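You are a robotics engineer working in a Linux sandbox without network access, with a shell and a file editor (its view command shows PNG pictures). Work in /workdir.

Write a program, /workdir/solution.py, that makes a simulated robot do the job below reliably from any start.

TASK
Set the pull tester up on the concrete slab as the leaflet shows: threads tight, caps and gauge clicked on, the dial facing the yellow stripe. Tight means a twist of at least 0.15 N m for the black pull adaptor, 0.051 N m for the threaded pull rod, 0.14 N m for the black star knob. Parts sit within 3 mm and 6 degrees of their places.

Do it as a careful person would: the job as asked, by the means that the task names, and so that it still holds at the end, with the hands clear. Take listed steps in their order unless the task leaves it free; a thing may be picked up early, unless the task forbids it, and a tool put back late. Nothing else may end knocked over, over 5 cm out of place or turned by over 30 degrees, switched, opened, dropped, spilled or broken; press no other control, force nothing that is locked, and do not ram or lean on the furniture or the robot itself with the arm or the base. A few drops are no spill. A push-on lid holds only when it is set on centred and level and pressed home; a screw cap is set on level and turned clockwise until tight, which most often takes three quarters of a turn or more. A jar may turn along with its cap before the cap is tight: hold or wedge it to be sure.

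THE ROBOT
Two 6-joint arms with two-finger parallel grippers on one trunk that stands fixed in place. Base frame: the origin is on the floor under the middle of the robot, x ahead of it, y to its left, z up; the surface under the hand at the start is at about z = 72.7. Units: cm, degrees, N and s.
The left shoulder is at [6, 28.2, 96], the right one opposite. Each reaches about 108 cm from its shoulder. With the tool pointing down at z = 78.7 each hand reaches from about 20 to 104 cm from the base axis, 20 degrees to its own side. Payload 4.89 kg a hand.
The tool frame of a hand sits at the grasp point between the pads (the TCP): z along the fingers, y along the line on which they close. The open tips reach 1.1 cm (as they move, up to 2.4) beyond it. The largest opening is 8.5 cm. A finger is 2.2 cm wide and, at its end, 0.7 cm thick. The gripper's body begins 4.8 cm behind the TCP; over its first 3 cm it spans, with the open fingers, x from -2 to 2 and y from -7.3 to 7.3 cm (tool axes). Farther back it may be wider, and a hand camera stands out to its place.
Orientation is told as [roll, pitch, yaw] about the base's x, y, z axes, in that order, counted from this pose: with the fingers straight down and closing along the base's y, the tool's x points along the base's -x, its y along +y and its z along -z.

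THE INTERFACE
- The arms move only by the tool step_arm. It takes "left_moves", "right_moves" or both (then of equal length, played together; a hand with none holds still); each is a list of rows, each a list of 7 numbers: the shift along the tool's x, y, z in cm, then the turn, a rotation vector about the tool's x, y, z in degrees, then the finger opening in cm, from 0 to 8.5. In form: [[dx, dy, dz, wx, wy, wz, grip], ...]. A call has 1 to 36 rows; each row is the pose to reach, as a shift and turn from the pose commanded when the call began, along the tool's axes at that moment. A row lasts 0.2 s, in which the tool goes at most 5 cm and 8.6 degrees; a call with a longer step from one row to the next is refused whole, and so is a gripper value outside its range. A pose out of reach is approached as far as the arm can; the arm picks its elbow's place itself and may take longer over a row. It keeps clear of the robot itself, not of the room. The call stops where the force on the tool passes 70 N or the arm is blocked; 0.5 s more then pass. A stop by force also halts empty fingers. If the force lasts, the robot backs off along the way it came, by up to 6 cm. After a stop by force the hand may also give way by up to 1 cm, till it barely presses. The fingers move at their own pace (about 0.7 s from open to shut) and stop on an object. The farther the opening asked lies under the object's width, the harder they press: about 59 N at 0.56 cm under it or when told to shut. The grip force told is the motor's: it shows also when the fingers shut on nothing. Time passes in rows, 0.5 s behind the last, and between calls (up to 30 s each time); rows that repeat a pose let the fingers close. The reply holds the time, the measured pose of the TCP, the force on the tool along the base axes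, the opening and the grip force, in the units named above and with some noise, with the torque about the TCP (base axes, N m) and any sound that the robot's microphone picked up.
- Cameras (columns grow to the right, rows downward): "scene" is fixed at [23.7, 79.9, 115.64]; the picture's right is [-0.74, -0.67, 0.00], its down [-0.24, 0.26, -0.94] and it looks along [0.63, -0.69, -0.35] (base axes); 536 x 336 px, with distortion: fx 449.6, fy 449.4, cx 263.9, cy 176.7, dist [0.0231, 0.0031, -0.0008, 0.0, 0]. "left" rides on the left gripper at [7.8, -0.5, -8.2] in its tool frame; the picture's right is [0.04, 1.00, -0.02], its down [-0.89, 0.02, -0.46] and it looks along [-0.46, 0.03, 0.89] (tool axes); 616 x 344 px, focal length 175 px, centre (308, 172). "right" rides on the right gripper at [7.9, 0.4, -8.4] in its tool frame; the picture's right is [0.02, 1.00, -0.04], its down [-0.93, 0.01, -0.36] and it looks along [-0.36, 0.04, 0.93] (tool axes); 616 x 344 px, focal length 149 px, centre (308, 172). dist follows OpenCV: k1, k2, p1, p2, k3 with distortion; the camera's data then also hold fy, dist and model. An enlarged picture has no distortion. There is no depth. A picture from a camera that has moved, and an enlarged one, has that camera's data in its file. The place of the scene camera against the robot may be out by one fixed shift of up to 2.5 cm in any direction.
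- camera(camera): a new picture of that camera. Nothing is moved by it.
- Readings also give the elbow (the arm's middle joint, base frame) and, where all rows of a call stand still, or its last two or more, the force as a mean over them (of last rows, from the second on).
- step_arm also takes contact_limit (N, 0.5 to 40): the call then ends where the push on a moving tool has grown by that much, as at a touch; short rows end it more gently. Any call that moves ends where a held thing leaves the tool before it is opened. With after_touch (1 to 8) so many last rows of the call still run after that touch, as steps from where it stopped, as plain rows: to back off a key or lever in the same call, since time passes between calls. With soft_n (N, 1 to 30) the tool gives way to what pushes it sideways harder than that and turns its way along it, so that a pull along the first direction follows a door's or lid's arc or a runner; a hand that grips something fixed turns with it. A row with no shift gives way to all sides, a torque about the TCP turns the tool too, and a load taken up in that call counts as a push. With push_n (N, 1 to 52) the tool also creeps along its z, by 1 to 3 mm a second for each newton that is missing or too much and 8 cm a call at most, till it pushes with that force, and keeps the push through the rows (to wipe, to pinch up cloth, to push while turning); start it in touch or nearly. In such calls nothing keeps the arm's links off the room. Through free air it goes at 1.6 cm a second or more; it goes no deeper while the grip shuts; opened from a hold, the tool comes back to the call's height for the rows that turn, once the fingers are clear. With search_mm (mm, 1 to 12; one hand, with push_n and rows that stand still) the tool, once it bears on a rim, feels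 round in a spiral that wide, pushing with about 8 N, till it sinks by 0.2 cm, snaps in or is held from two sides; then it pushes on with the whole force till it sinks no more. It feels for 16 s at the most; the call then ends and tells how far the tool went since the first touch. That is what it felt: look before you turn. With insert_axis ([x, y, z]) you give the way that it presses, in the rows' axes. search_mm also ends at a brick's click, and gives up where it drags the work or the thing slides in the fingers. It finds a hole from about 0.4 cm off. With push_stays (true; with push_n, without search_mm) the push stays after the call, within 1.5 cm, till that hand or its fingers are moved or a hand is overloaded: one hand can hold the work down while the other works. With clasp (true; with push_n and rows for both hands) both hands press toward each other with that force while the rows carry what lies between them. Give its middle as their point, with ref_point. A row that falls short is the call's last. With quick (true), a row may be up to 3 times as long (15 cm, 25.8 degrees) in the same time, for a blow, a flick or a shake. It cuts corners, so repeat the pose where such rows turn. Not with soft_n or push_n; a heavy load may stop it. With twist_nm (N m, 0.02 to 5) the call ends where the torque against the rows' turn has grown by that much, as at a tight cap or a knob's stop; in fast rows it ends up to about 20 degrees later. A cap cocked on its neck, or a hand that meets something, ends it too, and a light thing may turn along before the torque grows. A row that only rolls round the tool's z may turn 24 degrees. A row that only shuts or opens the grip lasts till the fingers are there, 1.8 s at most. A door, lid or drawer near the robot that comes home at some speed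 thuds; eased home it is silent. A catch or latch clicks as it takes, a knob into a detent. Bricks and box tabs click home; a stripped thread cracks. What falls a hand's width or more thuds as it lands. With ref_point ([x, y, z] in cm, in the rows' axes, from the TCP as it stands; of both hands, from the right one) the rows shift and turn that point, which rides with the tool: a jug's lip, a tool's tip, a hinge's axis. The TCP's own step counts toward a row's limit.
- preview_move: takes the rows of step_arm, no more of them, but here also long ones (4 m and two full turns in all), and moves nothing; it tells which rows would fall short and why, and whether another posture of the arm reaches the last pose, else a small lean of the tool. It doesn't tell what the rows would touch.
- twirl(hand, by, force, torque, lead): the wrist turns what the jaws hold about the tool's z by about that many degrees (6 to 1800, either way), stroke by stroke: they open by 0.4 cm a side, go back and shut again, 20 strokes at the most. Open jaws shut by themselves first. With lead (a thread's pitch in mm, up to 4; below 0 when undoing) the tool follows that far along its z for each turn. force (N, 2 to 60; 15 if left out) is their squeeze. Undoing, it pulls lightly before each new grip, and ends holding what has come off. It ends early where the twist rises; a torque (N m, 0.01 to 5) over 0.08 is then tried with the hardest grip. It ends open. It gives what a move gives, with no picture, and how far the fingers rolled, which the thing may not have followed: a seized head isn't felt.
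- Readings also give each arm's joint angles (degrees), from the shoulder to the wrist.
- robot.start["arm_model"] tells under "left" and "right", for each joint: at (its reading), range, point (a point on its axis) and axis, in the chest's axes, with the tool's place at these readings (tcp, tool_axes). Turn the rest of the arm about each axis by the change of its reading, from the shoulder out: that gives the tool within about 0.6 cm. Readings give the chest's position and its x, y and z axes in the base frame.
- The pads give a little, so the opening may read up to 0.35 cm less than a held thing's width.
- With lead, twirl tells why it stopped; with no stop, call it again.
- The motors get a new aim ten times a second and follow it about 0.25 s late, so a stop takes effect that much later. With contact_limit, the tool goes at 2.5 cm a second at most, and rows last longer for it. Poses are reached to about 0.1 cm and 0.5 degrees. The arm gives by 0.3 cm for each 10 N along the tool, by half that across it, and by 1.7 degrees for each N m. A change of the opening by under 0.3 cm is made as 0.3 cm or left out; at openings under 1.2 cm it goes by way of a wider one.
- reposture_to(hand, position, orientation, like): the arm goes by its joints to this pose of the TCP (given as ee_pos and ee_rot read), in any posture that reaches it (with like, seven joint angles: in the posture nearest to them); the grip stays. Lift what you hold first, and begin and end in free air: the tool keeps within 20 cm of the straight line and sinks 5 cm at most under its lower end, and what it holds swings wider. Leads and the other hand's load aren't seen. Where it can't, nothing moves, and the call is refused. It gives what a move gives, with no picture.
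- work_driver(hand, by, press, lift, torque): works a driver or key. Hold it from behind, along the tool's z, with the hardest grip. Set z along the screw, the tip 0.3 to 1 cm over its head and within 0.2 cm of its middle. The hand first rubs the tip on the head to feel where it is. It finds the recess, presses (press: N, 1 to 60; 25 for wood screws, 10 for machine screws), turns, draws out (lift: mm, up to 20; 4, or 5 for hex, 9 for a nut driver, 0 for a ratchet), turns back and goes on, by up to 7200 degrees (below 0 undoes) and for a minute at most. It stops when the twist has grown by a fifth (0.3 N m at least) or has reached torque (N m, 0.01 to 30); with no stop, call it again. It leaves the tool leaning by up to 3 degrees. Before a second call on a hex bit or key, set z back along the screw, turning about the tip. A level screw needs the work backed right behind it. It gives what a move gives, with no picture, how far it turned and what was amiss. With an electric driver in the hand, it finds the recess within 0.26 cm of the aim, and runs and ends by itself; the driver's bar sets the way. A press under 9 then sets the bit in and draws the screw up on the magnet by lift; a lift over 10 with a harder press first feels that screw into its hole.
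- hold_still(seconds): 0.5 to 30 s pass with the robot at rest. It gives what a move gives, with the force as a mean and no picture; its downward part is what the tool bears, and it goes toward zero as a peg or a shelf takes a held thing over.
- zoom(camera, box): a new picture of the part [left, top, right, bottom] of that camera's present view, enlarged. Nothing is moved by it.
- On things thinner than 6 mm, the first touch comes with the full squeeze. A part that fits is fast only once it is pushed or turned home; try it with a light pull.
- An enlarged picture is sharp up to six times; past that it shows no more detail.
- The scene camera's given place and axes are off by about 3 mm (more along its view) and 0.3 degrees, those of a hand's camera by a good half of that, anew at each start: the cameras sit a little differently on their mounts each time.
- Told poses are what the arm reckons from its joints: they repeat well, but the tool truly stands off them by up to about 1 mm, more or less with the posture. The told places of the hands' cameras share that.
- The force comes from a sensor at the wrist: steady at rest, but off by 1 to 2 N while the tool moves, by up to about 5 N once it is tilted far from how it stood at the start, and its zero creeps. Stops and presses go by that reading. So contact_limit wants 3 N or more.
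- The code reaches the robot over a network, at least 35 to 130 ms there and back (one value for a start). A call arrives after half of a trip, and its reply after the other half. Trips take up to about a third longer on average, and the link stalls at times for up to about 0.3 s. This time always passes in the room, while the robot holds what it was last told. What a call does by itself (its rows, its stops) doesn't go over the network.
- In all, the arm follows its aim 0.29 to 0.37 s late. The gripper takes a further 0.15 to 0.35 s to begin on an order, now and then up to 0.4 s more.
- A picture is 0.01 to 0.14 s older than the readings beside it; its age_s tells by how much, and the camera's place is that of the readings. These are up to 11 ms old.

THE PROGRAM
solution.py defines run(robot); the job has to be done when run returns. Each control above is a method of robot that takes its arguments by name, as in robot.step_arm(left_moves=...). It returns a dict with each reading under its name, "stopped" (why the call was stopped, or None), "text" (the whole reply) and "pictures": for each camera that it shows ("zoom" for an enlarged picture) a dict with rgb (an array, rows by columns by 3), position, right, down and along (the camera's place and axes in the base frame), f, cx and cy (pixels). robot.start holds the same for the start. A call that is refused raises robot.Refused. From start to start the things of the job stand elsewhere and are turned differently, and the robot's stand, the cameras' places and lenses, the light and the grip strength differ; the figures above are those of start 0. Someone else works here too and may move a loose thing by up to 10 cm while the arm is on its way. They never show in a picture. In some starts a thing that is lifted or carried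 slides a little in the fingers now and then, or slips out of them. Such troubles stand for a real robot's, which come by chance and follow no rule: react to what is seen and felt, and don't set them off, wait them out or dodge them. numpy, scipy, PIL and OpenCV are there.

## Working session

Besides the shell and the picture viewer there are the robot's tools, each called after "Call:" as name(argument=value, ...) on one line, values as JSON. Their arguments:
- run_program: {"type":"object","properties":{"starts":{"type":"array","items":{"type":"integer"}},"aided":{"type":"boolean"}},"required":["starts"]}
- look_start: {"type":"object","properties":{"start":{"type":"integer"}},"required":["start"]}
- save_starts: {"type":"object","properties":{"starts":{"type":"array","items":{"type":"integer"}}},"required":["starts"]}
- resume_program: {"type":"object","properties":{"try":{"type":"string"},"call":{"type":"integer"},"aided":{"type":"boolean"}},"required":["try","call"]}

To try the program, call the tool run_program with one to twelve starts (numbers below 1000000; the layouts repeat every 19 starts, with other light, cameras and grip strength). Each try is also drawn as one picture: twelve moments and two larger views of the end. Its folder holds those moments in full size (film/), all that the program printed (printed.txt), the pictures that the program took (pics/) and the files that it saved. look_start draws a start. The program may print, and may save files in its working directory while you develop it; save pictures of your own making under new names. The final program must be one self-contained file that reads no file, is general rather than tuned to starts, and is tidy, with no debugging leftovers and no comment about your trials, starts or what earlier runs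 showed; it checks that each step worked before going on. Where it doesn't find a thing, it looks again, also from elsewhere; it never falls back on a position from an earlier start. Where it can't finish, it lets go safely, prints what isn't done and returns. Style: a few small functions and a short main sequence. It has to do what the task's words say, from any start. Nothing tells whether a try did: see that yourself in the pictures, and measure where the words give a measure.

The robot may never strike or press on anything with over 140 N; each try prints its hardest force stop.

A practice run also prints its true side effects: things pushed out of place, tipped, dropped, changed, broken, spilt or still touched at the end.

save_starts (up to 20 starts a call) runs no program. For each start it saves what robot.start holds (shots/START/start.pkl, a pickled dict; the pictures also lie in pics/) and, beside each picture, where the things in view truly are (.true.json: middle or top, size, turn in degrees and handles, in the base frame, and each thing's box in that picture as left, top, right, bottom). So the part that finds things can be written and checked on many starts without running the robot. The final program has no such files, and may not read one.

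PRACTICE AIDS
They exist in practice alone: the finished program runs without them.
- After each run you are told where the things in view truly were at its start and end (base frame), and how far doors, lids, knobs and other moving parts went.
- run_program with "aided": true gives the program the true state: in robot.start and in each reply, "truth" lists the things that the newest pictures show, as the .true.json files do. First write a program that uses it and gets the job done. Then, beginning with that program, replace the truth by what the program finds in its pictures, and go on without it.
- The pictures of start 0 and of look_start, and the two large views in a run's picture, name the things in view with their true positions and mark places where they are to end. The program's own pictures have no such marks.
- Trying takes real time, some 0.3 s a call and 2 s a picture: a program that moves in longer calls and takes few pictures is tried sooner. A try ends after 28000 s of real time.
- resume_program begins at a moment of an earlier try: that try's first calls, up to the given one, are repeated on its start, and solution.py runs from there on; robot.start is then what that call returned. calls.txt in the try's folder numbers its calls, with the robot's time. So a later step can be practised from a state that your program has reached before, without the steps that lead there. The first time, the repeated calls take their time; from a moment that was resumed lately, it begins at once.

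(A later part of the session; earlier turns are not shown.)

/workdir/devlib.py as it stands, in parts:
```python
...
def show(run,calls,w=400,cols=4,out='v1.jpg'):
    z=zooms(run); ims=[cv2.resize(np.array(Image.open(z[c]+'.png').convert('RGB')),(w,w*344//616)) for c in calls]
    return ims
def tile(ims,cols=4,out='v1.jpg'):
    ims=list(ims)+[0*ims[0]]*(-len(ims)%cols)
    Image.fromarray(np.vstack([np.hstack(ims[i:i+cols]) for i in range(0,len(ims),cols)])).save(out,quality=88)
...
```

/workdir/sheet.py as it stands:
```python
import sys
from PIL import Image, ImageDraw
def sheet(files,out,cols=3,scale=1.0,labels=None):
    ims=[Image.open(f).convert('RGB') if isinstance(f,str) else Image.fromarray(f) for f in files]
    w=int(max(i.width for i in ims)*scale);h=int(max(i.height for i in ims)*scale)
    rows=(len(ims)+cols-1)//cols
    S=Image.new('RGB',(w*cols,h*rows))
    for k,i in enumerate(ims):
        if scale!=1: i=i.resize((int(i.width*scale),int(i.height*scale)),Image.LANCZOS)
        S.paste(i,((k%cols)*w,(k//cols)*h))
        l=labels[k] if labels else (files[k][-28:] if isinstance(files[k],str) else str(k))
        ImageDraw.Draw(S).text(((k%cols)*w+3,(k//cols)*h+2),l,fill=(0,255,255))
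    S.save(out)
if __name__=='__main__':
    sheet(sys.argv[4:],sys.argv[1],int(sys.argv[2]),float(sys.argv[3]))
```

```bash
cd /workdir && cat src/h_handle.py src/i_job.py
```

```text
# ---------------------------------------------------------------- choosing a grip

@dataclass
class Plan:
    hand: Hand
    grasp: np.ndarray  # the tool's pose in the part's axes
    width: float
    goal: np.ndarray   # the part's pose at the end


def ajar(width):
    """The opening with which the fingers pass a part of this width."""
    return min(WIDE, width + 1.6)


def rise_over(part, pose, tool):
    """How far the tool has to rise for the fingertips to be clear above the part."""
    return max(2.5, carry(pose, part.shape.points)[:, 2].max() + 3.5 - tool[2, 3])


def strain(hand, tool, width, room, rise):
    """How awkward a pose of the tool is: infinite where the arm can't take it or would touch something."""
    lean, opening = np.degrees(np.arccos(np.clip(-tool[2, 2], -1, 1))), width and ajar(width)
    if lean > 68 or not (hand.reaches(tool) and hand.reaches(shift(z=rise) @ tool)):
        return np.inf
    middles, radii = hand.spheres(tool @ shift(z=tip(width) - tip(opening)), opening)
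    if any(room.gaps(middles + height * UP, radii).min() < 0 for height in np.arange(0, rise, 1.5)):
        return np.inf
    gaps, (corners, roll) = room.gaps(middles, radii), hand.posture(tool)
    cramped = np.maximum([8 * (0.45 - gaps[4:].min()), 4 * (2 - gaps[16:].min()), abs(roll) - 160, lean - 55], 0).sum()
    return lean + abs(roll) / 20 + norm(corners[2] - hand.base) / 8 + cramped


def span(shape, grasp, width):
    """How wide a shape is between the pads."""
    x, y, z = carry(inv(grasp), shape.points).T
    return 2 * abs(y[(abs(x) < 1.2) & (z < tip(width) + 0.1)]).max(initial=width / 2)


def grasps(part, size):
    """Ways to hold a part, each with a cost for a poor or shallow grip, and with its width."""
    for rank, (place, width) in enumerate(part.kind.grips):
        place, width = shift(*place[:3, 3] * (size - 1)) @ place, width * size
        flips = (0, 180) if place[0, 3] or part.kind.period == 360 else [0]
        widest = span(part.shape, place @ shift(z=tip(width) - size) @ DOWNWARD, width) + 0.3
        on_pad = [*product([0], (1.4, .88, .65, .45, .25, .08)), *product((-.7, .7), (.65, .12))]
        for flip, tilt, (aside, depth) in product(flips, range(-180, 180, 5), on_pad):
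            grasp = place @ turn(z=flip) @ turn(y=tilt) @ shift(aside, 0, tip(width) - depth * size) @ DOWNWARD
            if span(part.shape, grasp, width) < widest:
                yield 6 * rank + 60 * abs(aside) - 12 * np.log(depth / 1.4), grasp, width


def choose(bench, part, goals, things, play=0.0, mouth=1.0):
    """The easiest plan to take a part to one of the goals, among these things, or None."""
    def easiest(hand, poses, space, lift, least_rise):
        tools = [shift(z=lift) @ pose @ grasp for pose in poses]
        tips = list(product((-.8, .8), (-width / 2 - .4, width / 2 + .4), [tip(width) - .3]))
        costs = [strain(hand, tool, width, space, max(least_rise, rise_over(part, pose, tool)))
                 if tool[2, 2] < -0.37 and without.gaps(carry(tool, tips)).min() > 0.4 else np.inf
                 for pose, tool in zip(poses, tools)]
        return min(costs), poses[np.argmin(costs)]

    def lean(poses, grasp):
        return np.degrees(np.arccos(np.clip(-(poses @ grasp)[:, 2, 2].min(), -1, 1)))

    starts = np.array([part.pose @ turn(z=spin) for spin in range(0, 360, part.kind.period)])
    goals, with_part, without = np.array(goals), Room(things + [part]), Room(things)
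    options = [(cost + lean(starts, grasp) + lean(goals, grasp), cost, grasp, width)
               for cost, grasp, width in grasps(part, bench.size)
               if max(lean(starts, grasp), lean(goals, grasp)) < 68 and abs(goals[0, 2] @ grasp[:, 1]) < 0.55]
    best, plan = np.inf, None
    for (least, cost, grasp, width), hand in product(sorted(options, key=lambda option: option[0]), bench.hands):
        if least + 10 > best:
            break
        taking, start = easiest(hand, starts, with_part, 0, 0)
        taking += 25 * max(0, -(start @ grasp)[2, 0])
        if cost + taking < best:
            setting, goal = easiest(hand, goals, without, play, mouth + 1 - play)
            if cost + taking + setting < best:
                spin = inv(part.pose) @ start
                best, plan = cost + taking + setting, Plan(hand, spin @ grasp, width, goal @ inv(spin))
    return plan


def plan_seating(bench, part, things):
    kind = part.kind
    goals = [bench.slab.pose @ part.seat @ turn(z=spin) for spin in range(0, 360, kind.spin)]
    return choose(bench, part, goals, things, 0.8 * bench.size * (kind.holders is PEGS), kind.mouth * bench.size)


def free_places(bench, part):
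    """Sets of poses in which a part could rest on the table among the others, first where both hands reach it."""
    def leeway(points):
        outside = (points[:, :2] @ border[:, :2].T + border[:, 2]).max(1)
        return np.minimum(room.gaps(points + 0.5 * UP), 7 - 2 * outside)

    border = ConvexHull(bench.ground).equations
    room = Room(thing for thing in [bench.slab, *bench.fixtures[2:], *bench.parts] if thing is not part)
    spots = level_grid([65, 0, bench.table], (45, 60), 0.5).reshape(-1, 3)
    spots = spots[leeway(spots) > 5]
    reach = [sum(hand.reaches(shift(*spot + 9 * UP) @ DOWNWARD) for hand in bench.hands) for spot in spots]
    worth = np.minimum(leeway(spots), 11) + 4 * np.array(reach) - norm(spots - part.middle, axis=1) / 15
    spots, chosen = spots[np.argsort(-worth)], []
    while len(spots) and len(chosen) < 3:
        chosen.append(spots[0])
        spots = spots[norm(spots - spots[0], axis=1) > 15]
    for posture, spot in product(part.kind.rests, chosen):
        poses = [shift(*spot) @ turn(z=yaw) @ resting(part.shape, posture, 0) for yaw in range(0, 360, 30)]
        yield [pose for pose in poses if leeway(carry(pose, part.shape.points[::8])).min() > 1.5]


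def things_at_turn(bench, part):
    """The other things, as they will stand when it is a part's turn."""
    index = bench.parts.index(part)
    built = [replace(other, pose=bench.slab.pose @ other.seat) for other in bench.parts[:index]]
    return bench.fixtures + built + bench.parts[index + 1:]


def plan_relay(bench, part, things):
    """A plan that sets a part down so that it can be taken to its seat, or at least in the open and more upright."""
    makeshift, later = None, things_at_turn(bench, part)
    for goals in free_places(bench, part):
        plan = goals and choose(bench, part, goals, things)
        if plan:
            makeshift = makeshift or plan
            goals = [goal for goal in goals if plan_seating(bench, replace(part, pose=goal), later)]
            plan = goals and choose(bench, part, goals, things)
            if plan:
                return plan
    return makeshift


# ---------------------------------------------------------------- taking a part and setting it down

def inspect(hand, part):
    """Measures a part's pose from close by."""
    shape = part.shape
    views = [hand.look(part.pose[:3, 3] if part.kind.brass else part.middle, 1.3 * shape.radius + 0.6)]
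    pose, quality = refine(views, part, part.pose)
    tilted, score = fit(views, shape, pose, ANYHOW * (1, 1, .02, 1, 1, 1, 0))
    if score > quality + 0.13:
        pose = tilted
    overturned = fit(views, shape, pose @ about(shape.middle, turn(x=180)), ON_LEVEL)[1]
    if max(quality, score) < max(0.33, overturned - 0.08):
        raise Trouble("it doesn't lie as it did")
    alike = [pose @ turn(z=spin) for spin in range(0, 360, 1 if part.kind.period == ROUND else part.kind.period)]
    part.pose = min(alike, key=lambda other: norm(other - part.pose))


def view_in_hand(hand, shape, held):
    view = hand.look(carry(hand.pose @ held, shape.middle), shape.radius + 1.2)
    view.pose = inv(hand.pose) @ view.pose
    return view


def take(bench, part, plan):
    """Grips a part and lifts it clear, unless a close look shows that the plan no longer suits it."""
    hand, expected = plan.hand, part.pose
    hover = shift(z=rise_over(part, part.pose, part.pose @ plan.grasp))
    travel(bench, hand, hover @ part.pose @ plan.grasp, ajar(plan.width))
    inspect(hand, part)
    if norm(part.pose - expected) > 0.6:
        return False
    tool = part.pose @ plan.grasp
    hand.move(hover @ tool)
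    if hand.move(tool, pace=0.4, contact_limit=6) and hand.pose[2, 3] - tool[2, 3] > 0.2:
        raise Trouble("something is in the fingers' way")
    gap = hand.grip(0)
    if not -0.4 < gap - plan.width < 0.16 * plan.width + 0.1:
        raise Trouble("the fingers didn't close on it")
    off = inv(hand.pose) @ tool
    held = shift(off[0, 3], 0, off[2, 3]) @ turn(y=turn_of(off)[1]) @ inv(plan.grasp)
    seen, quality = fit([view_in_hand(hand, part.shape, held)], part.shape, held, ANYHOW / 5, reach=0.12)
    hand.load, part.pose = Load(part.shape, held, seen, quality, hand.pose, gap), None
    hand.move(hover @ tool, pace=0.7)
    return True


def sight_load(hand, brass):
    """A held part's pose in the tool's axes. It may have tipped, sunk, crept along the pads, or rolled between them."""
    load = hand.load
    view, shape, seen = view_in_hand(hand, load.shape, load.seen), load.shape, load.seen
    then, now = (unit(-pose[2, :3] * (1, 0, 1)) for pose in (load.taken, hand.pose))
    stayed, found = fit([view], shape, seen, ANYHOW / 300, reach=0.05)[1], []
    downs = unit(np.linspace(now, then, 1 + int(8 * norm(now - then))))
    for way, least in [(UP, -2.2), *((down, -0.3) for down in downs)]:
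        slides = [shift(*way * far) @ about(UP, turn(y=tipped)) @ seen
                  for far in np.arange(least, 3.2, 0.08) for tipped in np.arange(-36, 37, 1.5)]
        pose = best_pose([view], shape.outline(seen, view.eye), slides)
        freedom = np.array([.01 + .06 * norm(now - then), .01, .1, .1, 1, .1, 0])
        found.append(fit([view], shape, pose, freedom, reach=0.12))
    pose, quality = best_of(found)
    if max(quality, stayed) < max(0.3, 0.72 * load.quality):
        raise Trouble("it isn't in the fingers as it was")
    held = pose @ inv(seen) @ load.held if quality > stayed + 0.1 else load.held
    if brass:
        stem, rolled = Shape(shape.bodies[brass]), [held @ turn(x=angle / 2) for angle in range(-50, 51)]
        held = best_pose([view], stem.outline(held, view.eye), yellowest([view], stem, rolled)[:26])
    return held


def lower(hand, goal, play, short):
    """Lowers a held part, feeling for the opening wherever it meets a rim. Tells if it came to bear near the goal."""
    for _ in range(8):
        height = hand.pose[2, 3]
        touched = hand.move(shift(z=short or -0.6) @ goal, pace=0.2, contact_limit=8 if short else 3.5)
        touch = hand.pose
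        if touch[2, 3] - goal[2, 3] < play:
            return touched or short > 0
        if height - touch[2, 3] < 0.2:
            hand.push(8, 3, search_mm=4)
            went = (hand.pose - touch)[:3, 3]
            if went[2] > -0.1:
                break
            goal = shift(*went[:2]) @ goal
            hand.move(shift(z=0.1) @ hand.pose)
    return False


def release(hand, rise):
    """Opens the fingers a little and draws them up."""
    hand.load = None
    hand.grip(ajar(hand.read("finger_gap")))
    hand.move(hand.within_reach(shift(z=rise) @ hand.pose), pace=1.5)


def let_go(hand, part):
    release(hand, rise_over(part, part.pose, hand.pose))


def put_back(bench, hand):
    """Sets what a hand holds down where it was taken."""
    taken, rise = hand.load.taken, 2 + hand.load.shape.radius
    travel(bench, hand, hand.within_reach(shift(z=rise) @ taken), 0)
    hand.move(shift(z=-0.5) @ taken, pace=0.2, contact_limit=3.5)
    release(hand, rise)


def set_down(bench, part, goal, mouth, play, short=0.0):
    """Brings the held part down on its goal. The hand still holds it at the end."""
    hand, in_view = bench.busy, mouth + (5 if part.kind.brass else 2)
    travel(bench, hand, hand.within_reach(shift(z=in_view) @ goal @ inv(hand.load.held)), 0)
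    for _ in range(3):
        held = sight_load(hand, part.kind.brass)
        tool = goal @ inv(held)
        gaps = bench.room().gaps(*hand.spheres(shift(z=play) @ tool, hand.load.gap))
        if norm(held - hand.load.held) > 0.3 and gaps.min() < 0:
            raise Trouble("it has slid too far in the fingers")
        hand.move(shift(z=mouth + 0.5) @ tool, pace=1)
        if lower(hand, tool, play, short):
            part.pose = hand.pose @ held
            return
        hand.move(hand.within_reach(at_height(hand.pose, tool[2, 3] + in_view)), pace=0.7)
    raise Trouble("it doesn't go down onto its place")


def relay(bench, part):
    """Moves a part to where it is easier to take."""
    plan = plan_relay(bench, part, bench.things(part))
    if not plan:
        raise Trouble("neither hand has a way to take it")
    if take(bench, part, plan):
        set_down(bench, part, plan.goal, 0.5, 1.5)
        let_go(plan.hand, part)


def seat(bench, part):
    """Takes a part to its seat, if need be by way of other places on the table."""
    kind = part.kind
    for _ in range(7):
        if bench.seated(part) or bench.busy.load:
            break
        plan = plan_seating(bench, part, bench.things(part))
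        if not plan:
            relay(bench, part)
            continue
        moved = SAME if bench.sighted_by is plan.hand else look_over_slab(bench, plan.hand)
        if take(bench, part, plan):
            set_down(bench, part, moved @ plan.goal, kind.mouth * bench.size, kind.play * bench.size, kind.short)
    if not bench.seated(part):
        raise Trouble("it didn't get onto its seat")


# ---------------------------------------------------------------- making parts fast

def come_over(bench, part, tools, width):
    """Brings the hand that can best take one of these poses to just above the part. Gives both."""
    room = bench.room(part)
    options = [(strain(hand, tool, width, room, rise_over(part, part.pose, tool) - .5) + 8 * (hand is not bench.busy),
                hand, tool) for hand in bench.hands for tool in tools]
    cost, hand, tool = min(options, key=lambda option: option[0])
    if cost == np.inf:
        raise Trouble("neither hand reaches it from above")
    hover = shift(z=rise_over(part, part.pose, tool) - 0.5)
    travel(bench, hand, hover @ tool, width and ajar(width))
    tool = sight_slab(bench, hand) @ tool
    hand.move(hover @ tool)
    return hand, tool


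def reach_around(bench, part, places, width):
    """Lowers open fingers around a seated part, leaning only where the reach asks for it. Gives the hand."""
    seat = bench.slab.pose @ part.seat
    trued = shift(*seat[:2, 3], part.pose[2, 3]) @ turn(z=bearing(part.pose[:3, 0]))
    tools = [trued @ place @ turn(y=lean) @ shift(z=PINCH) @ DOWNWARD for place in places for lean in (0, -20)]
    hand, tool = come_over(bench, part, tools, width)
    hand.move(tool, pace=0.4, contact_limit=6)
    return hand


def sweep_of(hand):
    """How far a hand can turn a part in one stroke."""
    return 180 if hand.pose[2, 2] < -0.99 else 60


def tighten(hand, twist):
    """Creeps on clockwise with the hardest grip. Tells if the wrist came to feel this twist."""
    hand.grip(hand.read("finger_gap") + 0.6)
    zero = hand.read("wrist_torque")[2]
    hand.grip(0)
    while hand.roll > -0.45 * sweep_of(hand) - 45:
        if hand.spin(10, 0.3, twist_nm=max(0.08, twist + zero - hand.read("wrist_torque")[2])):
            return True
    return False


def screw_down(bench, part):
    """Turns a part clockwise, stroke by stroke and so gently that the slab stays, until it is tight."""
    hand, kind, pitch = bench.busy, part.kind, 0.18 * bench.size
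    place, width = kind.grips[0][0], kind.grips[0][1] * bench.size
    if hand.load and (hand.pose[2, 2] > -0.9997 or norm((hand.pose - part.pose)[:2, 3]) > 0.2):
        let_go(hand, part)
    if not hand.load:
        places = [turn(z=spin) @ at_height(place, place[2, 3] * bench.size) for spin in range(0, 360, kind.period)]
        hand = reach_around(bench, part, places, width)
    hand.load, part.pose, sweep = None, None, sweep_of(hand)
    first = hand.pose if sweep < 180 else shift(*hand.pose[:3, 3]) @ turn(z=hand.read("ee_rot")[2]) @ DOWNWARD
    for _ in range(4320 // sweep):
        depth = hand.pose[2, 3]
        hand.grip(1.16 * width + 0.7)
        hand.spin((0.4 * sweep + 33 - hand.roll) // 60 * -60, 8)
        hand.move(at_height(swivelled(first, bearing(hand.pose[:3, 1]) - bearing(first[:3, 1])), depth))
        hand.grip(width - 0.15)
        if hand.read("grip_force") < 3:
            raise Trouble("it is no longer on its thread")
        if hand.spin(sweep - 2, 5, pitch, twist_nm=0.45 * kind.twist) and tighten(hand, kind.twist):
            part.pose = bench.slab.pose @ part.seat
            return let_go(hand, part)
    raise Trouble("its thread didn't come tight")


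def ease_up(hand):
    """Lifts the held gauge a little in its socket, pulling it off its catch if it has clicked in too early."""
    start, zero, pulled = hand.pose, hand.read("ft_force")[2], 0
    while pulled < 0.3 or 3 < zero - hand.read("ft_force")[2] < 45 and pulled < 2.2:
        hand.nudge(-0.15)
        pulled += 0.15
    free = zero - hand.read("ft_force")[2] < 3
    if not free:
        hand.nudge(pulled)
    if not (free and lower(hand, start, 0.5, 0.25)):
        raise Trouble("it sits fast in its socket")


def face_stripe(bench, gauge):
    """Takes the gauge by its faces and turns it in its socket until the dial faces the stripe."""
    places = [shift(z=0.7) @ turn(z=side) for side in (90, -90)]
    for _ in range(4):
        wanted = wrap(bearing((bench.slab.pose @ gauge.seat)[:3, 0]) - bearing(gauge.pose[:3, 0]))
        if abs(wanted) < 2:
            return
        hand = reach_around(bench, gauge, places, 2.2 * bench.size)
        hand.grip(0)
        ease_up(hand)
        angle = np.clip(hand.roll + wanted, -0.9 * sweep_of(hand), 0.9 * sweep_of(hand)) - hand.roll
        hand.spin(-angle, 6)
        gauge.pose = about(gauge.pose[:3, 3], turn(z=angle)) @ gauge.pose
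        let_go(hand, gauge)
    raise Trouble("its dial doesn't come round to the stripe")


def press_home(bench, part):
    """Presses on a part with the shut fingertips, harder and harder, until it is heard to click."""
    top = bench.slab.pose @ part.seat @ shift(z=part.shape.points[:, 2].max())
    tools = [top @ turn(z=yaw) @ turn(y=lean) @ shift(1.0 if lean else 0.0, 0, tip(0)) @ DOWNWARD
             for yaw in range(0, 360, 30) for lean in (0, -10, -20, -30)]
    hand, tool = come_over(bench, part, tools, 0)
    hand.grip(0)
    if not hand.move(shift(z=-0.8) @ tool, pace=0.2, contact_limit=4):
        part.pose = None
        raise Trouble("it is no longer on its seat")
    cocked, depth = hand.pose[2, 3] - tool[2, 3] > 0.47, 0
    if cocked:
        hand.push(8, 3, search_mm=5)
    while depth < 3.4 and hand.read("ft_force")[2] < 56 and not (cocked or bench.clicked):
        hand.nudge(0.2)
        depth += 0.2
    hand.nudge(-depth - 1)
    hand.opening = 7
    hand.move(hand.within_reach(shift(z=2.5) @ tool))
    if not bench.clicked:
        raise Trouble("it sat cocked and was rubbed to settle it" if cocked else "it didn't click")


# ---------------------------------------------------------------- the job

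def confirm(bench, part):
    """Looks whether a part sits in its place."""
    hand, shape = bench.busy, part.shape
    sight_slab(bench, hand)
    seat = bench.slab.pose @ part.seat
    view = hand.look(carry(seat, shape.middle), shape.radius + 1)
    spins = range(0, 60, 10) if part.kind.period in (36, 60) else [0]
    pose, quality = best_of(fit([view], shape, seat @ shift(z=rise) @ turn(z=spin), ON_SEAT)
                            for rise in (0, 0.6, 1.2) for spin in spins)
    askew = part.kind.period >= 180 and abs(turn_of(inv(seat) @ pose)[2]) > 5
    part.pose = None if quality < 0.3 or askew or norm((pose - seat)[:3, 3]) > 0.33 else pose
    if part.pose is None:
        raise Trouble("it doesn't sit in its place")


def fetch_early(bench, part):
    """Brings a part nearer if it will be out of reach once the tester stands in the way."""
    later = things_at_turn(bench, part)
    for _ in range(4):
        if plan_seating(bench, part, later) or plan_relay(bench, part, later):
            break
        relay(bench, part)


def install(bench, part):
    seat(bench, part)
    if part.kind.twist:
        screw_down(bench, part)
    elif bench.busy.load:
        let_go(bench.busy, part)
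    else:
        look_over_slab(bench, bench.busy)
    if part.name == "gauge":
        face_stripe(bench, part)
    if part.kind.clicks:
        press_home(bench, part)
    confirm(bench, part)


def free_hand(bench):
    if bench.busy.load:
        put_back(bench, bench.busy)
    else:
        release(bench.busy, 4)


def recover(bench, part):
    """After a mishap: frees the hand, and sees where the slab and the part are now."""
    if bench.busy.load:
        part.pose = None
    free_hand(bench)
    point, centre = bench.busy.pose[:3, 3] if part.pose is None else part.middle, bench.slab.pose[:3, 3]
    if not bench.seated(part):
        part.pose = None
    views, bench.sighted_by = circle(bench, centre, 20), None
    follow_slab(bench, views, Area(views, centre, 26, per_cm=3))
    if part.pose is None:
        seek(bench, part, point)


def persist(bench, part, action):
    """Tries an action on a part until it has worked."""
    for attempt in range(8):
        try:
            if attempt or part.pose is None:
                recover(bench, part)
            if part.pose is None:
                break
            return action(bench, part)
        except Trouble as trouble:
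            print(f"The {part.name}: {trouble}.")
    raise Trouble(f"the {part.name} " + ("can't be found" if part.pose is None else "can't be put in place"))


def prepare(bench):
    for attempt in range(3):
        try:
            if attempt:
                free_hand(bench)
            return take_stock(bench)
        except Trouble as trouble:
            print(f"Looking about: {trouble}.")
    raise Trouble("the things of the job weren't found")


def run(robot):
    bench, done = Bench(robot), 0
    try:
        prepare(bench)
        for part in bench.parts:
            persist(bench, part, fetch_early)
        for part in bench.parts:
            bench.sounds.clear()
            persist(bench, part, install)
            done += 1
        print("The pull tester is set up.")
    except Trouble as trouble:
        print(f"Giving up, since {trouble}. Not in place: {', '.join(name for name, *_ in SEATS[done:])}.")
        with suppress(Trouble):
            free_hand(bench)
    with suppress(Trouble):
        travel(bench, bench.busy, bench.busy.home, WIDE)
```

```bash
cd /workdir && cat devlib.py t40.py t41.py t42.py; cat dev/trace.py; ls runs | tail -22
```

```text
import os,json,pickle,time,glob,sys
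import numpy as np
from PIL import Image
from sheet import sheet
np.set_printoptions(suppress=True,linewidth=170,precision=3)
def pic(path):
    d=json.load(open(path+'.json')); d={k:np.array(v) if isinstance(v,list) else v for k,v in d.items()}
    d['rgb']=np.array(Image.open(path+'.png').convert('RGB')); return d
import cv2
def overlay(v,P,crop=None,gain=1.0,size=300):
    uv=v.project(P); 
    if crop is None:
        im=np.uint8(np.clip(v.rgb*gain,0,255)); q=uv
    else:
        c=(uv.min(0)+uv.max(0))/2; h=np.ptp(uv,axis=0).max()*crop/2+4; k=size/2/h
        A=np.array([[k,0,size/2-k*c[0]],[0,k,size/2-k*c[1]]]); im=cv2.warpAffine(np.uint8(np.clip(v.rgb*gain,0,255)),A,(size,size),flags=cv2.INTER_CUBIC); q=uv*k+A[:,2]
    im=np.ascontiguousarray(im)
    for u in q:
        if abs(u).max()<5000: cv2.circle(im,(int(round(u[0]*8)),int(round(u[1]*8))),6,(0,255,0),-1,cv2.LINE_AA,3)
    return im
def source():
    g={}; exec(''.join(open(f).read() for f in sorted(glob.glob(os.environ.get('SRC','/workdir/src')+'/*.py'))),g); return g
def zooms(run):
    """call number -> picture path"""
    calls=[int(l.split()[0]) for l in open(f'/workdir/runs/{run}/calls.txt') if l.split()[-1]=='zoom']
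    files=sorted(glob.glob(f'/workdir/runs/{run}/pics/*_zoom.png'),key=lambda f:int(f.split('/')[-1].split('_')[0]))
    return dict(zip(calls[len(calls)-len(files):],[f[:-4] for f in files]))
def bench_of(g,run,i='S'):
    n,S=pickle.load(open(f'/workdir/runs/{run}/state{i}.pkl','rb')); st=int(run.split('start')[1])
    class R: start=pickle.load(open(f'/workdir/shots/{st%38}/start.pkl','rb'))
    b=g['Bench'](R); b.size=S['size']; b.ground=S['ground']; b.fixtures=[g['Thing'](g['Shape'](*m),p) for m,p in S['fixtures']]; b.slab=b.fixtures[0]; b.board=b.fixtures[S['board']]; b.leaflet,b.wall=b.fixtures[3:5]
    for h,(m,a,o) in zip(b.hands,S['hands']):
        h.mount,h.opening=m,o
        if h.name==S['busy']: b.busy=h
    b.parts=g['list_parts'](b.size)
    for p,q in zip(b.parts,S['parts']): p.pose=q
    b.call=n; return b
def view_of(g,b,run,call):
    side=[l.split()[3] for l in open(f'/workdir/runs/{run}/log.txt') if l.startswith('      . ') and int(l.split()[1])<call][-1]
    return g['View'](pic(zooms(run)[call]),b.hands[side=='r'].mount)
def show(run,calls,w=400,cols=4,out='v1.jpg'):
    z=zooms(run); ims=[cv2.resize(np.array(Image.open(z[c]+'.png').convert('RGB')),(w,w*344//616)) for c in calls]
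    return ims
def tile(ims,cols=4,out='v1.jpg'):
    ims=list(ims)+[0*ims[0]]*(-len(ims)%cols)
    Image.fromarray(np.vstack([np.hstack(ims[i:i+cols]) for i in range(0,len(ims),cols)])).save(out,quality=88)
RUNS={0:'020_start0',1:'019_start1',3:'020_start3',4:'020_start4',5:'020_start5',6:'019_start6',7:'017_start7',8:'020_start8',9:'020_start9',10:'016_start10',11:'016_start11',12:'020_start12',13:'020_start13',14:'020_start14',15:'020_start15',16:'019_start16',17:'017_start17',18:'020_start18'}
def survey_views(g,b,run):
    return [view_of(g,b,run,c) for c in sorted(zooms(run)) if c<=b.call][-16:]
def drops():
    out=[]
    for f in sorted(glob.glob('/workdir/runs/021_*/drops.pkl')):
        run=f.split('/')[-2]
        for r in pickle.load(open(f,'rb')):
            r['run']=run; r['s']=int(run.split('start')[1]); r['true']=r['end'][0]
            if r['true'] and r['true']['centre'][2]>60: out.append(r)
    return out
"""t40.py TAG HALF [ks]: finder benchmark"""
from devlib import *
g=source(); globals().update({k:v for k,v in g.items() if k[0]!='_'})
cv2.setNumThreads(1); W=pickle.load(open('walls.pkl','rb'))
EXTRA=[('030_start52',3,443,453,(62,-24),(55.4,-22.7,74.8)),('030_start49',2,278,290,(47,6),(45.5,11.6,80)),('030_start54',10,723,731,(63,0),(61.8,-4.8,74.2))]
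def cases(half):
    for k,r in enumerate(drops()+EXTRA):
        if (k not in KS if KS else k%2!=half): continue
        if type(r) is tuple:
            run,i,c1,c2,pt,true=r; b=bench_of(g,run,i); z=sorted(zooms(run)); b.parts[i].pose=None
            yield k,b,b.parts[i],*[[view_of(g,b,run,n) for n in [n for n in z if n<=c][-4:]] for c in (c1,c2)],pt,np.array(true); continue
        if any(l[3] and norm(np.subtract(l[3]['centre'],r['true']['centre']))>.3 for l in r['looks']): continue
        pickle.dump((0,r['state']),open(f"runs/{r['run']}/stateD{half}.pkl",'wb')); b=bench_of(g,r['run'],f'D{half}'); z=zooms(r['run']); b.board.shape=Shape(BOARD,b.size)
        m=b.hands[r['looks'][0][0]=='right'].mount; L=W[r['s']][1][3]; b.leaflet.shape=Shape(L[0]); b.leaflet.pose=L[1]
        yield k,b,b.parts[r['i']],[View(pic(z[l[1]]),m) for l in r['looks']],[View(pic(z[l[2]]),m) for l in r['looks'] if l[2]!=l[1]],r['point'][:2],np.array(r['true']['centre'])
KS=list(map(int,sys.argv[3:]))
if __name__=='__main__':
  out={}
  for k,b,p,V,Z,pt,true in cases(int(sys.argv[2])):
    t=time.time(); known=[b.slab,b.board]+[o for o in b.parts if o.pose is not None]; r=p.shape.radius+2; F=fallen_postures(p.kind)
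    res=[matches(b,A,p,F) for A in (Area(V,np.r_[pt,b.table],(18,24),5,known),Area(Z or V,true+.3,r,40/r,known))]
    out[k]=(p.name,[[(q,norm(carry(P,p.shape.middle)-true),P) for P,q in f] for f in res],time.time()-t)
    pickle.dump(out,open(f'bench_{sys.argv[1]}{sys.argv[2]}.pkl','wb'))
import pickle,sys,numpy as np
R={t:{**pickle.load(open(f'bench_{t}0.pkl','rb')),**pickle.load(open(f'bench_{t}1.pkl','rb'))} for t in sys.argv[1:]}
def row(e):
    n,(w,c),t=e; return max([q for q,d,P in w if d<2],default=0),max([q for q,d,P in w if d>=2],default=0),c[0][0] if c else 0,c[0][1] if c else 9,np.degrees(np.arccos(np.clip(c[0][2][2,2],-1,1))) if c else 0
ks=sorted(set.intersection(*map(set,R.values())))
for t,r in R.items():
    a=np.array([row(r[k]) for k in ks]); print(t,len(a),'true',np.median(a[:,0]).round(2),'false',np.percentile(a[:,1],[50,90,100]).round(2),'false wins',(a[:,1]>a[:,0]).sum(),'close',np.percentile(a[:,2],[0,10,50]).round(2),'off',(a[:,3]>.4).sum(),'time',np.mean([r[k][2] for k in ks]).round(1))
for k in ks:
    rows=[row(r[k]) for r in R.values()]
    if any(x[1]>x[0] or x[2]<.36 or x[3]>.4 for x in rows): print(k,list(R.values())[0][k][0],' | '.join('w %.2f f %.2f c %.2f d %.1f t %.0f'%x for x in rows))
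import sys; tag=sys.argv[1]; sys.argv=['','x','0']+sys.argv[2:]
from t40 import *
R={**pickle.load(open(f'bench_{tag}0.pkl','rb')),**pickle.load(open(f'bench_{tag}1.pkl','rb'))}; ims=[]
for k,b,p,V,Z,pt,true in cases(0):
    P=R[k][1][1][0][2]; print(k,p.name,true,pt,len(Z))
    for v in ((Z or V)*3)[0:3:2]:
        im=overlay(v,carry(P,p.shape.outline(P,v.eye)[::2,0]),1.8,1.4,210); cv2.putText(im,str(k),(3,16),0,.6,(255,255,0),2); ims.append(im)
tile(ims,6)


# ================= dev only
import sys,pickle,time,base64,zlib,traceback
np.set_printoptions(suppress=True,linewidth=200,precision=2)
DEV={'n':0,'t':0,'truth':{},'bench':None}
class Proxy:
    def __init__(s,r): s.r=r; s.start=r.start; s.Refused=r.Refused; note(r.start)
    def __getattr__(s,k):
        def f(**a):
            fell=k=='step_arm' and len(a)==1 and inject(a)
            r=getattr(s.r,k)(**a); DEV['n']+=1; note(r)
            if fell: r=dict(r,stopped='the held thing left the tool',text=r['text']+'\nINJECTED')
            if k not in('zoom','camera','preview_move'):
                h=a.get('hand') or ('left' if 'left_moves' in a else 'right')
                ex=[l[:100] for l in r['text'].split('\n') if not l.startswith(('left_','right_','chest','time'))]
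                o={x:(np.round(v,2).tolist() if x!='hand' else '') for x,v in a.items() if 'moves' not in x and x not in('hand','insert_axis')}
                print(f"      . {DEV['n']} {r['time']} {h[0]} {o or ''}",r[h+'_ee_pos'],r[h+'_ee_rot'],'F',r[h+'_ft_force'],'T',r[h+'_wrist_torque'][2],'g',r[h+'_finger_gap'],r[h+'_grip_force'],*ex)
            return r
        return f
def inject(a):
    (key,rows),=a.items(); b=DEV['bench']
    if not(b and b.busy and b.busy.load and key[0]==b.busy.name[0] and DEV.get('drop') and rows[0][6]==0): return False
    way=np.cumsum(norm(np.diff(np.vstack([np.zeros(3),np.array(rows)[:,:3]]),axis=0),axis=1)); i=np.searchsorted(way,DEV['drop'])
    if i==len(rows): DEV['drop']-=way[-1]; return False
    w=float(b.busy.read('finger_gap')+.7); DEV['drop']=None
    a[key]=rows[:i]+[r[:6]+[w] for r in (rows[i:i+2]+[rows[min(i+1,len(rows)-1)]]*2)]; return True
_bi=Bench.__init__
def _bench(s,r): _bi(s,r); DEV['bench']=s; DEV['rng']=np.random.default_rng(int(abs(r.start['left_ee_pos'][0]*100+r.start['right_ee_pos'][1]*1e4)))
Bench.__init__=_bench
def note(r):
    DEV['last']=r.get('truth') or DEV.get('last')
    DEV['t']=r.get('time',DEV['t'])
    fresh={}
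    for t in r.get('truth') or []: fresh.setdefault(t['name'].split()[-1],[]).append(t)
    for k,v in fresh.items(): DEV['truth'][k]=v+[dict(t,old=1) for t in DEV['truth'].get(k,[]) if all(norm(np.subtract(t['centre'],u['centre']))>1 for u in v)][:1]
def ps(P): return 'None' if P is None else f"{P[:3,3]} yaw {bearing(P[:3,0]):.1f} tilt {np.degrees(np.arccos(np.clip(P[2,2],-1,1))):.1f}"
def versus(part,pose=None):
    pose=part.pose if pose is None else pose; ts=DEV['truth'].get(part.name.split()[-1])
    if not ts: return ''
    if pose is None: return 'TRUE '+str([(t['centre'],t['tilt']) for t in ts])
    m=carry(pose,part.shape.middle); t=min(ts,key=lambda t:norm(m-t['centre'])); return f"err {m-t['centre']} true tilt {t['tilt']}"+(' (old)' if t.get('old') else '')
def state(b):
    return dict(size=b.size,busy=b.busy and b.busy.name,ground=b.ground,hands=[(h.mount,h.aim,h.opening) for h in b.hands],
                fixtures=[(t.shape.made,t.pose) for t in b.fixtures],board=b.fixtures.index(b.board),parts=[p.pose for p in b.parts])
_si=Shape.__init__
def _shape(s,bodies,size=1.0): _si(s,bodies,size); s.made=(bodies,size)
Shape.__init__=_shape
def trace(name,say,before=None):
    if name not in globals(): return
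    f=globals()[name]
    def g(*a,**k):
        if before: before(*a,**k)
        t=time.process_time()
        try: r=f(*a,**k)
        except Trouble as e: print(f"  {name} !! {e} [{DEV['n']}] fits",np.array(DEV.get('q',[])[-3:])); raise
        x=say(r,*a,**k)
        if x is not None: print(f"  {name} [{DEV['n']} t={DEV['t']:.0f} cpu={time.process_time()-t:.1f}]",x)
        return r
    globals()[name]=g
def _mark(bench,part,act):
    if act is not install: return
    i=bench.parts.index(part); print(f"== {i} {part.name} call {DEV['n']} t={DEV['t']}"); pickle.dump((DEV['n'],state(bench)),open(f'state{i}.pkl','wb')); sys.stdout.flush()
    if i>=STOP_AT: raise SystemExit
def _plan(r,bench,part,*a): return None if part not in bench.parts or sys._getframe(2).f_code.co_name=='fetch_early' else f"{part.name} "+('None' if r is None else f"{r.hand.name} grasp {r.grasp[:3,3]} pick {ps(part.pose@r.grasp@DOWNWARD)} put {ps(r.goal@r.grasp@DOWNWARD)}")
trace('fit',lambda r,*a,**k:DEV.setdefault('q',[]).append(r[1]))
trace('find_fixture',lambda r,*a:f"{ps(r[0])} size {r[1]:.3f} q {DEV['best']:.2f}")
trace('best_of',lambda r,*a:DEV.update(best=r[-1]))
trace('measure_slab',lambda r,b,h:f"{h.name} {ps(b.slab.pose)} size {r:.4f} mount {h.mount[:3,3]} {turn_of(h.mount)} true {[(t['centre'],t['yaw'],round(t['size'][0]/24,4),round(t['foot_top_z'][0]+t['size'][0]/4,2)) for t in DEV['truth'].get('slab',[])]}")
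trace('matches',lambda r,b,a,p,*x,**k:f"{p.name} px{a.per_cm:.0f} "+(f"q {r[0][1]:.2f} {ps(r[0][0])} {versus(p,r[0][0])}" if r else 'none'))
trace('seek',lambda r,b,p,*a:f"{p.name} {ps(p.pose)} {versus(p)}")
trace('plan_seating',_plan); trace('plan_relay',_plan)
trace('inspect',lambda r,h,p:f"{p.name} q {np.array(DEV['q'][-3:])} {ps(p.pose)} {versus(p)}")
def _held(h): return next(p for p in DEV['bench'].parts if p.shape is h.load.shape)
trace('sight_load',lambda r,h,*a:f"{_held(h).name} q {np.array(DEV['q'][-3:])} {'SLID' if r is not h.load.held else ''} {carry(r,h.load.shape.middle)-carry(h.load.held,h.load.shape.middle)} {turn_of(r@inv(h.load.held))} {versus(_held(h),h.pose@r)}")
trace('lower',lambda r,h,g,*a,**k:f"{r} off {(h.pose-g)[:3,3]}")
trace('confirm',lambda r,b,p:f"{p.name} q {max(DEV['q'][-(18 if p.kind.period in(36,60) else 3):]):.2f} off {ps(inv(b.slab.pose@p.seat)@p.pose)} {versus(p)} {b.sounds}")
trace('follow_slab',lambda r,b,*a:f"{b.busy.name} q {DEV['best']:.2f} moved {(b.slab.pose-inv(r)@b.slab.pose)[:2,3]} {turn_of(r)[2]:.2f} err {[(b.slab.pose[:2,3]-t['centre'][:2],round(bearing(b.slab.pose[:3,0])-t['yaw'],1)) for t in DEV['truth'].get('slab',[])[:1]]}".replace('array','').replace('np.float64',''))
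trace('put_back',lambda *a:'')
trace('tighten',lambda r,h,t:f"{r} {h.read('wrist_torque')}")
def _stock(r,b): pickle.dump((DEV['n'],state(b)),open('stateS.pkl','wb')); pickle.dump(DEV['truth'],open('truth.pkl','wb')); return None if STOP_AT>=0 else sys.exit()
trace('take_stock',_stock)
trace('persist',lambda *a,**k:None,_mark)
if RESUME:
    def take_stock(b):
        i,S=pickle.loads(zlib.decompress(base64.b64decode(RESUME)))
        b.size=S['size']; b.ground=S['ground']; b.fixtures=[Thing(Shape(*m),p) for m,p in S['fixtures']]; b.slab=b.fixtures[0]; b.board=b.fixtures[S['board']]; b.leaflet,b.wall=b.fixtures[3:5]
        for h,(m,sl,o) in zip(b.hands,S['hands']):
            h.mount,h.aim,h.opening=m,sl,o
            if h.name==S['busy']: b.busy=h
        b.parts=list_parts(b.size)
        for p,q in zip(b.parts,S['parts']): p.pose=q
        f=persist; globals()['persist']=lambda b,p,*a,**k: f(b,p,*a,**k) if b.parts.index(p)>=i and (i<0 or a[0] is install) else True
_run=run
def run(robot):
    so=sys.stdout; sys.stdout=open('log.txt','w'); msg='done'
    try:
        robot=Proxy(robot)
        if RESUME:
            pics={n:robot.r.camera(camera=n)['pictures'][n] for n in('left','right')}
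            robot.start=dict(robot.r.hold_still(seconds=0.5),pictures=pics); DEV['n']=CALL0+3
        _run(robot)
    except SystemExit: msg='stop'
    except Exception as e: traceback.print_exc(file=sys.stdout); msg='EXC '+repr(e)[:100]
    finally: print('END',msg); sys.stdout.close(); sys.stdout=so
028_start24
028_start25
028_start26
029_start27
029_start28
029_start31
029_start34
029_start36
029_start37
029_start38
029_start40
029_start41
029_start43
030_start39
030_start42
030_start44
030_start45
030_start48
030_start49
030_start51
030_start52
030_start54
```

```bash
cd /workdir && cat lg.sh tr.sh sm.sh; ./lg.sh 030_start44 670 720 170
```

```text
#!/bin/bash
# lg.sh RUN FROM TO : log between two call numbers
awk -v a=$2 -v b=$3 '/^      \. /{n=$2} n>=a && n<=b' /workdir/runs/$1/log.txt | sed -E "s/(left|right) joints allow a turn[^]]*\]//; s/stopped in row ([0-9]+) \((left|right) hand\): the force on the tool changed.*/TOUCH/; s/; the commanded.*//; s/^      \. //; s/, /,/g" | cut -c1-${4:-190}
#!/bin/bash
# tr.sh NNN : troubles of a batch
for d in /workdir/runs/$1_*; do echo "${d##*/}: $(grep -E '^(The |Giving|Looking|END)' $d/log.txt | sed 's/The pull tester is set up./OK/; s/END done//' | uniq -c | sed -E 's/^ +1 //; s/^ +//' | tr '\n' ' ')"; done
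#!/bin/bash
# sm.sh RUN [FROMPART] [width]: log without the calls
awk -v p="== ${2:-0} " 'index($0,p)==1{f=1} f' /workdir/runs/$1/log.txt | grep -v '^      \. \|^    [ a-z~]\|^  File\|^Traceback' | sed -E 's/ t=[0-9]+ cpu=[0-9.]+//; s/ +/ /g; s/\[ /[/g; s/ \]/]/g; s/ true tilt/ tt/' | cut -c1-${3:-170}
670 1411.9 r {'twist_nm': 0.08} [66.01,4.53,97.31] [0.1,-0.1,8.9] F [-0.8,0.1,1.5] T 0.26 g 5.08 66.9 
671 1421.4 r {'twist_nm': 0.08} [66.02,4.54,97.31] [0.1,0.0,-1.2] F [-0.5,0.0,1.0] T 0.29 g 5.08 66.5 
672 1429.7 r {'twist_nm': 0.08} [66.02,4.55,97.31] [0.1,0.0,-7.5] F [-0.8,-0.1,0.9] T 0.04 g 5.08 66.3  stopped in row 23 (right hand): the torque grew by the amount aske
  tighten [672 t=1430 cpu=0.1] True [ 0.04 -0.03  0.04]
673 1431.4 r  [66.02,4.55,97.32] [0.1,0.0,-7.5] F [-0.3,-0.4,1.0] T 0.01 g 6.68 0.1 
674 1432.8 r  [65.99,4.55,100.85] [0.1,0.0,-7.5] F [-0.4,-0.5,0.6] T -0.01 g 6.68 0.0 
  follow_slab [675 t=1433 cpu=0.3] right q 0.56 moved [0.01 0.05] -0.03 err [(([-0.04, 0.15]),(0.4))]
  confirm [676 t=1433 cpu=0.6] star knob q 0.67 off [ 0.04 -0.01  0.1 ] yaw 45.8 tilt 0.0 err [-0.04  0.11  0.03] true tilt 0 []
== 13 gauge call 676 t=1432.8
  plan_seating [676 t=1433 cpu=0.6] gauge right grasp [-1.93 -0.    0.18] pick [ 61.81 -42.3   76.7 ] yaw -10.6 tilt 35.0 put [58.7   2.15 96.33] yaw -113.6 tilt 55.0
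677 1435.3 r  [66.01,4.55,102.86] [0.1,0.0,-7.5] F [0.5,0.2,0.8] T -0.01 g 6.68 0.1 
678 1438.4 r  [61.78,-42.35,102.88] [0.0,-35.1,-10.8] F [0.1,1.4,1.8] T -0.09 g 6.96 0.1 
679 1440.5 r  [61.79,-42.25,79.46] [-0.1,-35.1,-10.8] F [0.2,0.9,2.9] T -0.06 g 6.96 0.0 
  inspect [680 t=1440 cpu=0.2] gauge q [0.42 0.43 0.16] [ 61.98 -42.49  74.78] yaw -15.9 tilt 90.0 err [-2.29  0.55 -0.12] true tilt 90
  plan_seating [680 t=1440 cpu=0.6] gauge right grasp [-1.56 -0.    0.41] pick [ 62.38 -42.6   76.34] yaw -15.9 tilt 25.0 put [58.22  2.99 96.56] yaw 36.4 tilt 65.0
681 1443.6 r  [61.81,-42.25,107.5] [0.0,-35.0,-10.8] F [0.3,0.9,2.0] T -0.08 g 6.96 0.0 
682 1446.3 r  [62.4,-42.64,107.45] [-0.1,24.9,-15.8] F [0.0,-0.9,0.7] T -0.04 g 6.96 0.1 
683 1448.6 r  [62.4,-42.54,79.39] [-0.1,24.9,-15.8] F [-0.6,-0.6,1.7] T -0.07 g 6.96 0.1 
  inspect [684 t=1449 cpu=0.1] gauge q [0.72 0.73 0.12] [ 61.92 -42.48  74.78] yaw 169.2 tilt 90.0 err [ 0.02 -0.01 -0.12] true tilt 90
  plan_seating [684 t=1449 cpu=0.6] gauge right grasp [-1.47  0.   -0.41] pick [ 62.32 -42.56  76.25] yaw -10.8 tilt 25.0 put [58.89  2.57 95.75] yaw -113.6 tilt 65.0
685 1451.7 r  [62.4,-42.6,107.46] [-0.1,24.9,-15.8] F [0.5,-1.2,0.7] T -0.07 g 6.96 0.0 
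686 1454.0 r  [62.32,-42.58,107.43] [0.2,-25.0,-10.9] F [0.0,0.1,2.0] T 0.01 g 6.96 0.0 
687 1456.3 r  [62.29,-42.52,79.44] [0.2,-25.0,-10.9] F [-0.3,0.7,2.0] T -0.01 g 6.96 0.0 
  inspect [688 t=1456 cpu=0.1] gauge q [0.56 0.56 0.12] [ 61.95 -42.5   74.78] yaw 97.7 tilt 90.0 err [-0.98 -1.01 -0.12] true tilt 90
  plan_seating [688 t=1456 cpu=0.7] gauge right grasp [-1.24 -0.    0.55] pick [ 61.88 -41.96  76.01] yaw 97.7 tilt 35.0 put [58.48  3.18 96.7 ] yaw 36.4 tilt 55.0
689 1458.4 r  [62.31,-42.53,81.42] [0.2,-25.0,-10.9] F [0.0,0.7,1.8] T -0.04 g 6.96 0.0 
690 1463.2 r  [61.84,-41.97,81.42] [0.6,35.0,98.2] F [-0.6,0.1,2.6] T 0.07 g 6.96 0.0 
691 1464.4 r  [61.87,-41.98,79.51] [-0.1,35.2,97.7] F [0.1,-0.1,2.5] T -0.02 g 6.96 0.1 
  inspect [692 t=1464 cpu=0.2] gauge q [0.61 0.64 0.09] [ 61.9  -42.5   74.78] yaw 169.5 tilt 90.0 err [ 0.01 -0.02 -0.12] true tilt 90
  plan_seating [692 t=1464 cpu=0.6] gauge right grasp [-1.47 -0.   -0.41] pick [ 62.3  -42.57  76.25] yaw -10.5 tilt 25.0 put [58.89  2.57 95.75] yaw -113.6 tilt 65.0
693 1466.4 r  [61.86,-41.98,81.48] [-0.1,35.1,97.7] F [-0.8,-0.3,2.2] T 0.05 g 6.96 0.0 
694 1471.1 r  [62.25,-42.57,81.5] [0.2,-25.0,-10.7] F [-0.4,0.5,1.9] T -0.02 g 6.96 0.1 
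695 1472.1 r  [62.27,-42.57,79.46] [0.2,-25.0,-10.7] F [-0.1,0.7,2.3] T -0.02 g 6.96 0.0 
  inspect [696 t=1472 cpu=0.1] gauge q [0.53 0.53 0.11] [ 61.97 -42.51  74.78] yaw 100.9 tilt 90.0 err [-0.9  -1.01 -0.12] true tilt 90
  plan_seating [696 t=1472 cpu=0.7] gauge right grasp [-1.24  0.    0.55] pick [ 61.87 -41.98  76.01] yaw 100.9 tilt 35.0 put [58.48  3.18 96.7 ] yaw 36.4 tilt 55.0
697 1474.1 r  [62.25,-42.59,81.46] [0.2,-25.0,-10.7] F [-0.3,0.8,2.1] T -0.04 g 6.96 0.1 
698 1478.8 r  [61.89,-41.97,81.45] [0.1,35.0,100.9] F [-0.2,-0.3,2.2] T 0.01 g 6.96 0.1 
699 1479.9 r  [61.89,-41.94,79.49] [0.0,35.0,100.8] F [-0.4,-0.2,2.4] T 0.05 g 6.96 0.1 
  inspect [700 t=1480 cpu=0.1] gauge q [0.62 0.66 0.1 ] [ 61.91 -42.49  74.78] yaw 169.3 tilt 90.0 err [ 0.01 -0.02 -0.12] true tilt 90
  plan_seating [700 t=1480 cpu=0.6] gauge right grasp [-1.47  0.   -0.41] pick [ 62.31 -42.56  76.25] yaw -10.7 tilt 25.0 put [58.89  2.57 95.75] yaw -113.6 tilt 65.0
701 1481.8 r  [61.9,-41.96,81.48] [0.1,35.0,100.8] F [-0.6,-0.9,1.8] T 0.07 g 6.96 0.0 
702 1486.4 r  [62.36,-42.58,81.52] [-0.2,-25.1,-10.6] F [0.3,1.0,1.4] T -0.08 g 6.96 0.0 
703 1487.5 r  [62.27,-42.49,79.43] [-0.2,-25.1,-10.5] F [0.0,0.5,2.1] T -0.01 g 6.96 0.0 
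  inspect [704 t=1488 cpu=0.1] gauge q [0.51 0.57 0.15] [ 61.99 -42.53  74.78] yaw 94.1 tilt 90.0 err [-1.02 -1.05 -0.12] true tilt 90
The gauge: it didn't get onto its seat.
705 1489.4 r  [62.27,-42.5,79.43] [-0.2,-25.0,-10.5] F [-0.1,0.6,2.2] T -0.02 g 8.53 0.0 
706 1491.0 r  [62.34,-42.59,83.46] [-0.2,-25.1,-10.5] F [-0.4,0.6,1.6] T -0.03 g 8.53 0.0 
707 1493.1 r  [62.34,-42.74,110.01] [-0.2,-25.0,-10.5] F [-0.6,0.4,1.2] T -0.02 g 8.53 0.1 
708 1495.4 r  [37.06,-29.01,110.04] [0.3,-0.2,-0.1] F [0.6,-0.4,1.2] T 0.0 g 8.53 0.1 
709 1498.0 l  [61.33,-2.31,109.92] [0.1,0.1,0.3] F [0.0,0.9,-0.6] T 0.0 g 8.53 0.1 
710 1499.1 l  [61.3,-2.32,106.98] [0.0,0.1,0.3] F [-0.7,1.1,-0.8] T 0.02 g 8.53 0.0 
712 1500.9 l  [76.9,-2.06,107.02] [-0.4,-0.9,0.3] F [-0.8,1.3,-1.2] T 0.01 g 8.53 0.1 
714 1502.7 l  [77.3,11.64,106.99] [-0.3,-0.2,-0.2] F [-0.1,0.8,-0.7] T 0.01 g 8.53 0.1 
715 1503.7 l  [77.29,11.62,107.02] [0.1,0.1,-0.2] F [-0.2,1.0,-0.8] T 0.02 g 8.53 0.2 
717 1505.5 l  [61.35,11.69,107.04] [0.1,0.1,-0.2] F [0.4,0.3,-0.8] T 0.01 g 8.53 0.0 
718 1506.6 l  [61.33,11.69,107.06] [0.1,0.2,-0.2] F [0.4,0.6,-0.7] T 0.0 g 8.53 0.1 
  follow_slab [719 t=1507 cpu=2.2] left q 0.57 moved [-0.   -0.12] -0.37 err [(([-0.04, 0.03]),(-0.0))]
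720 1509.9 l  [61.36,11.69,109.99] [0.1,0.1,-0.2] F [0.1,0.8,-0.5] T 0.0 g 8.53 0.0 
```

```bash
cd /workdir && python3 -c "
from devlib import *
tile(show('030_start44',[680,684,688,692]),2)"
```

```text
(no output)
```

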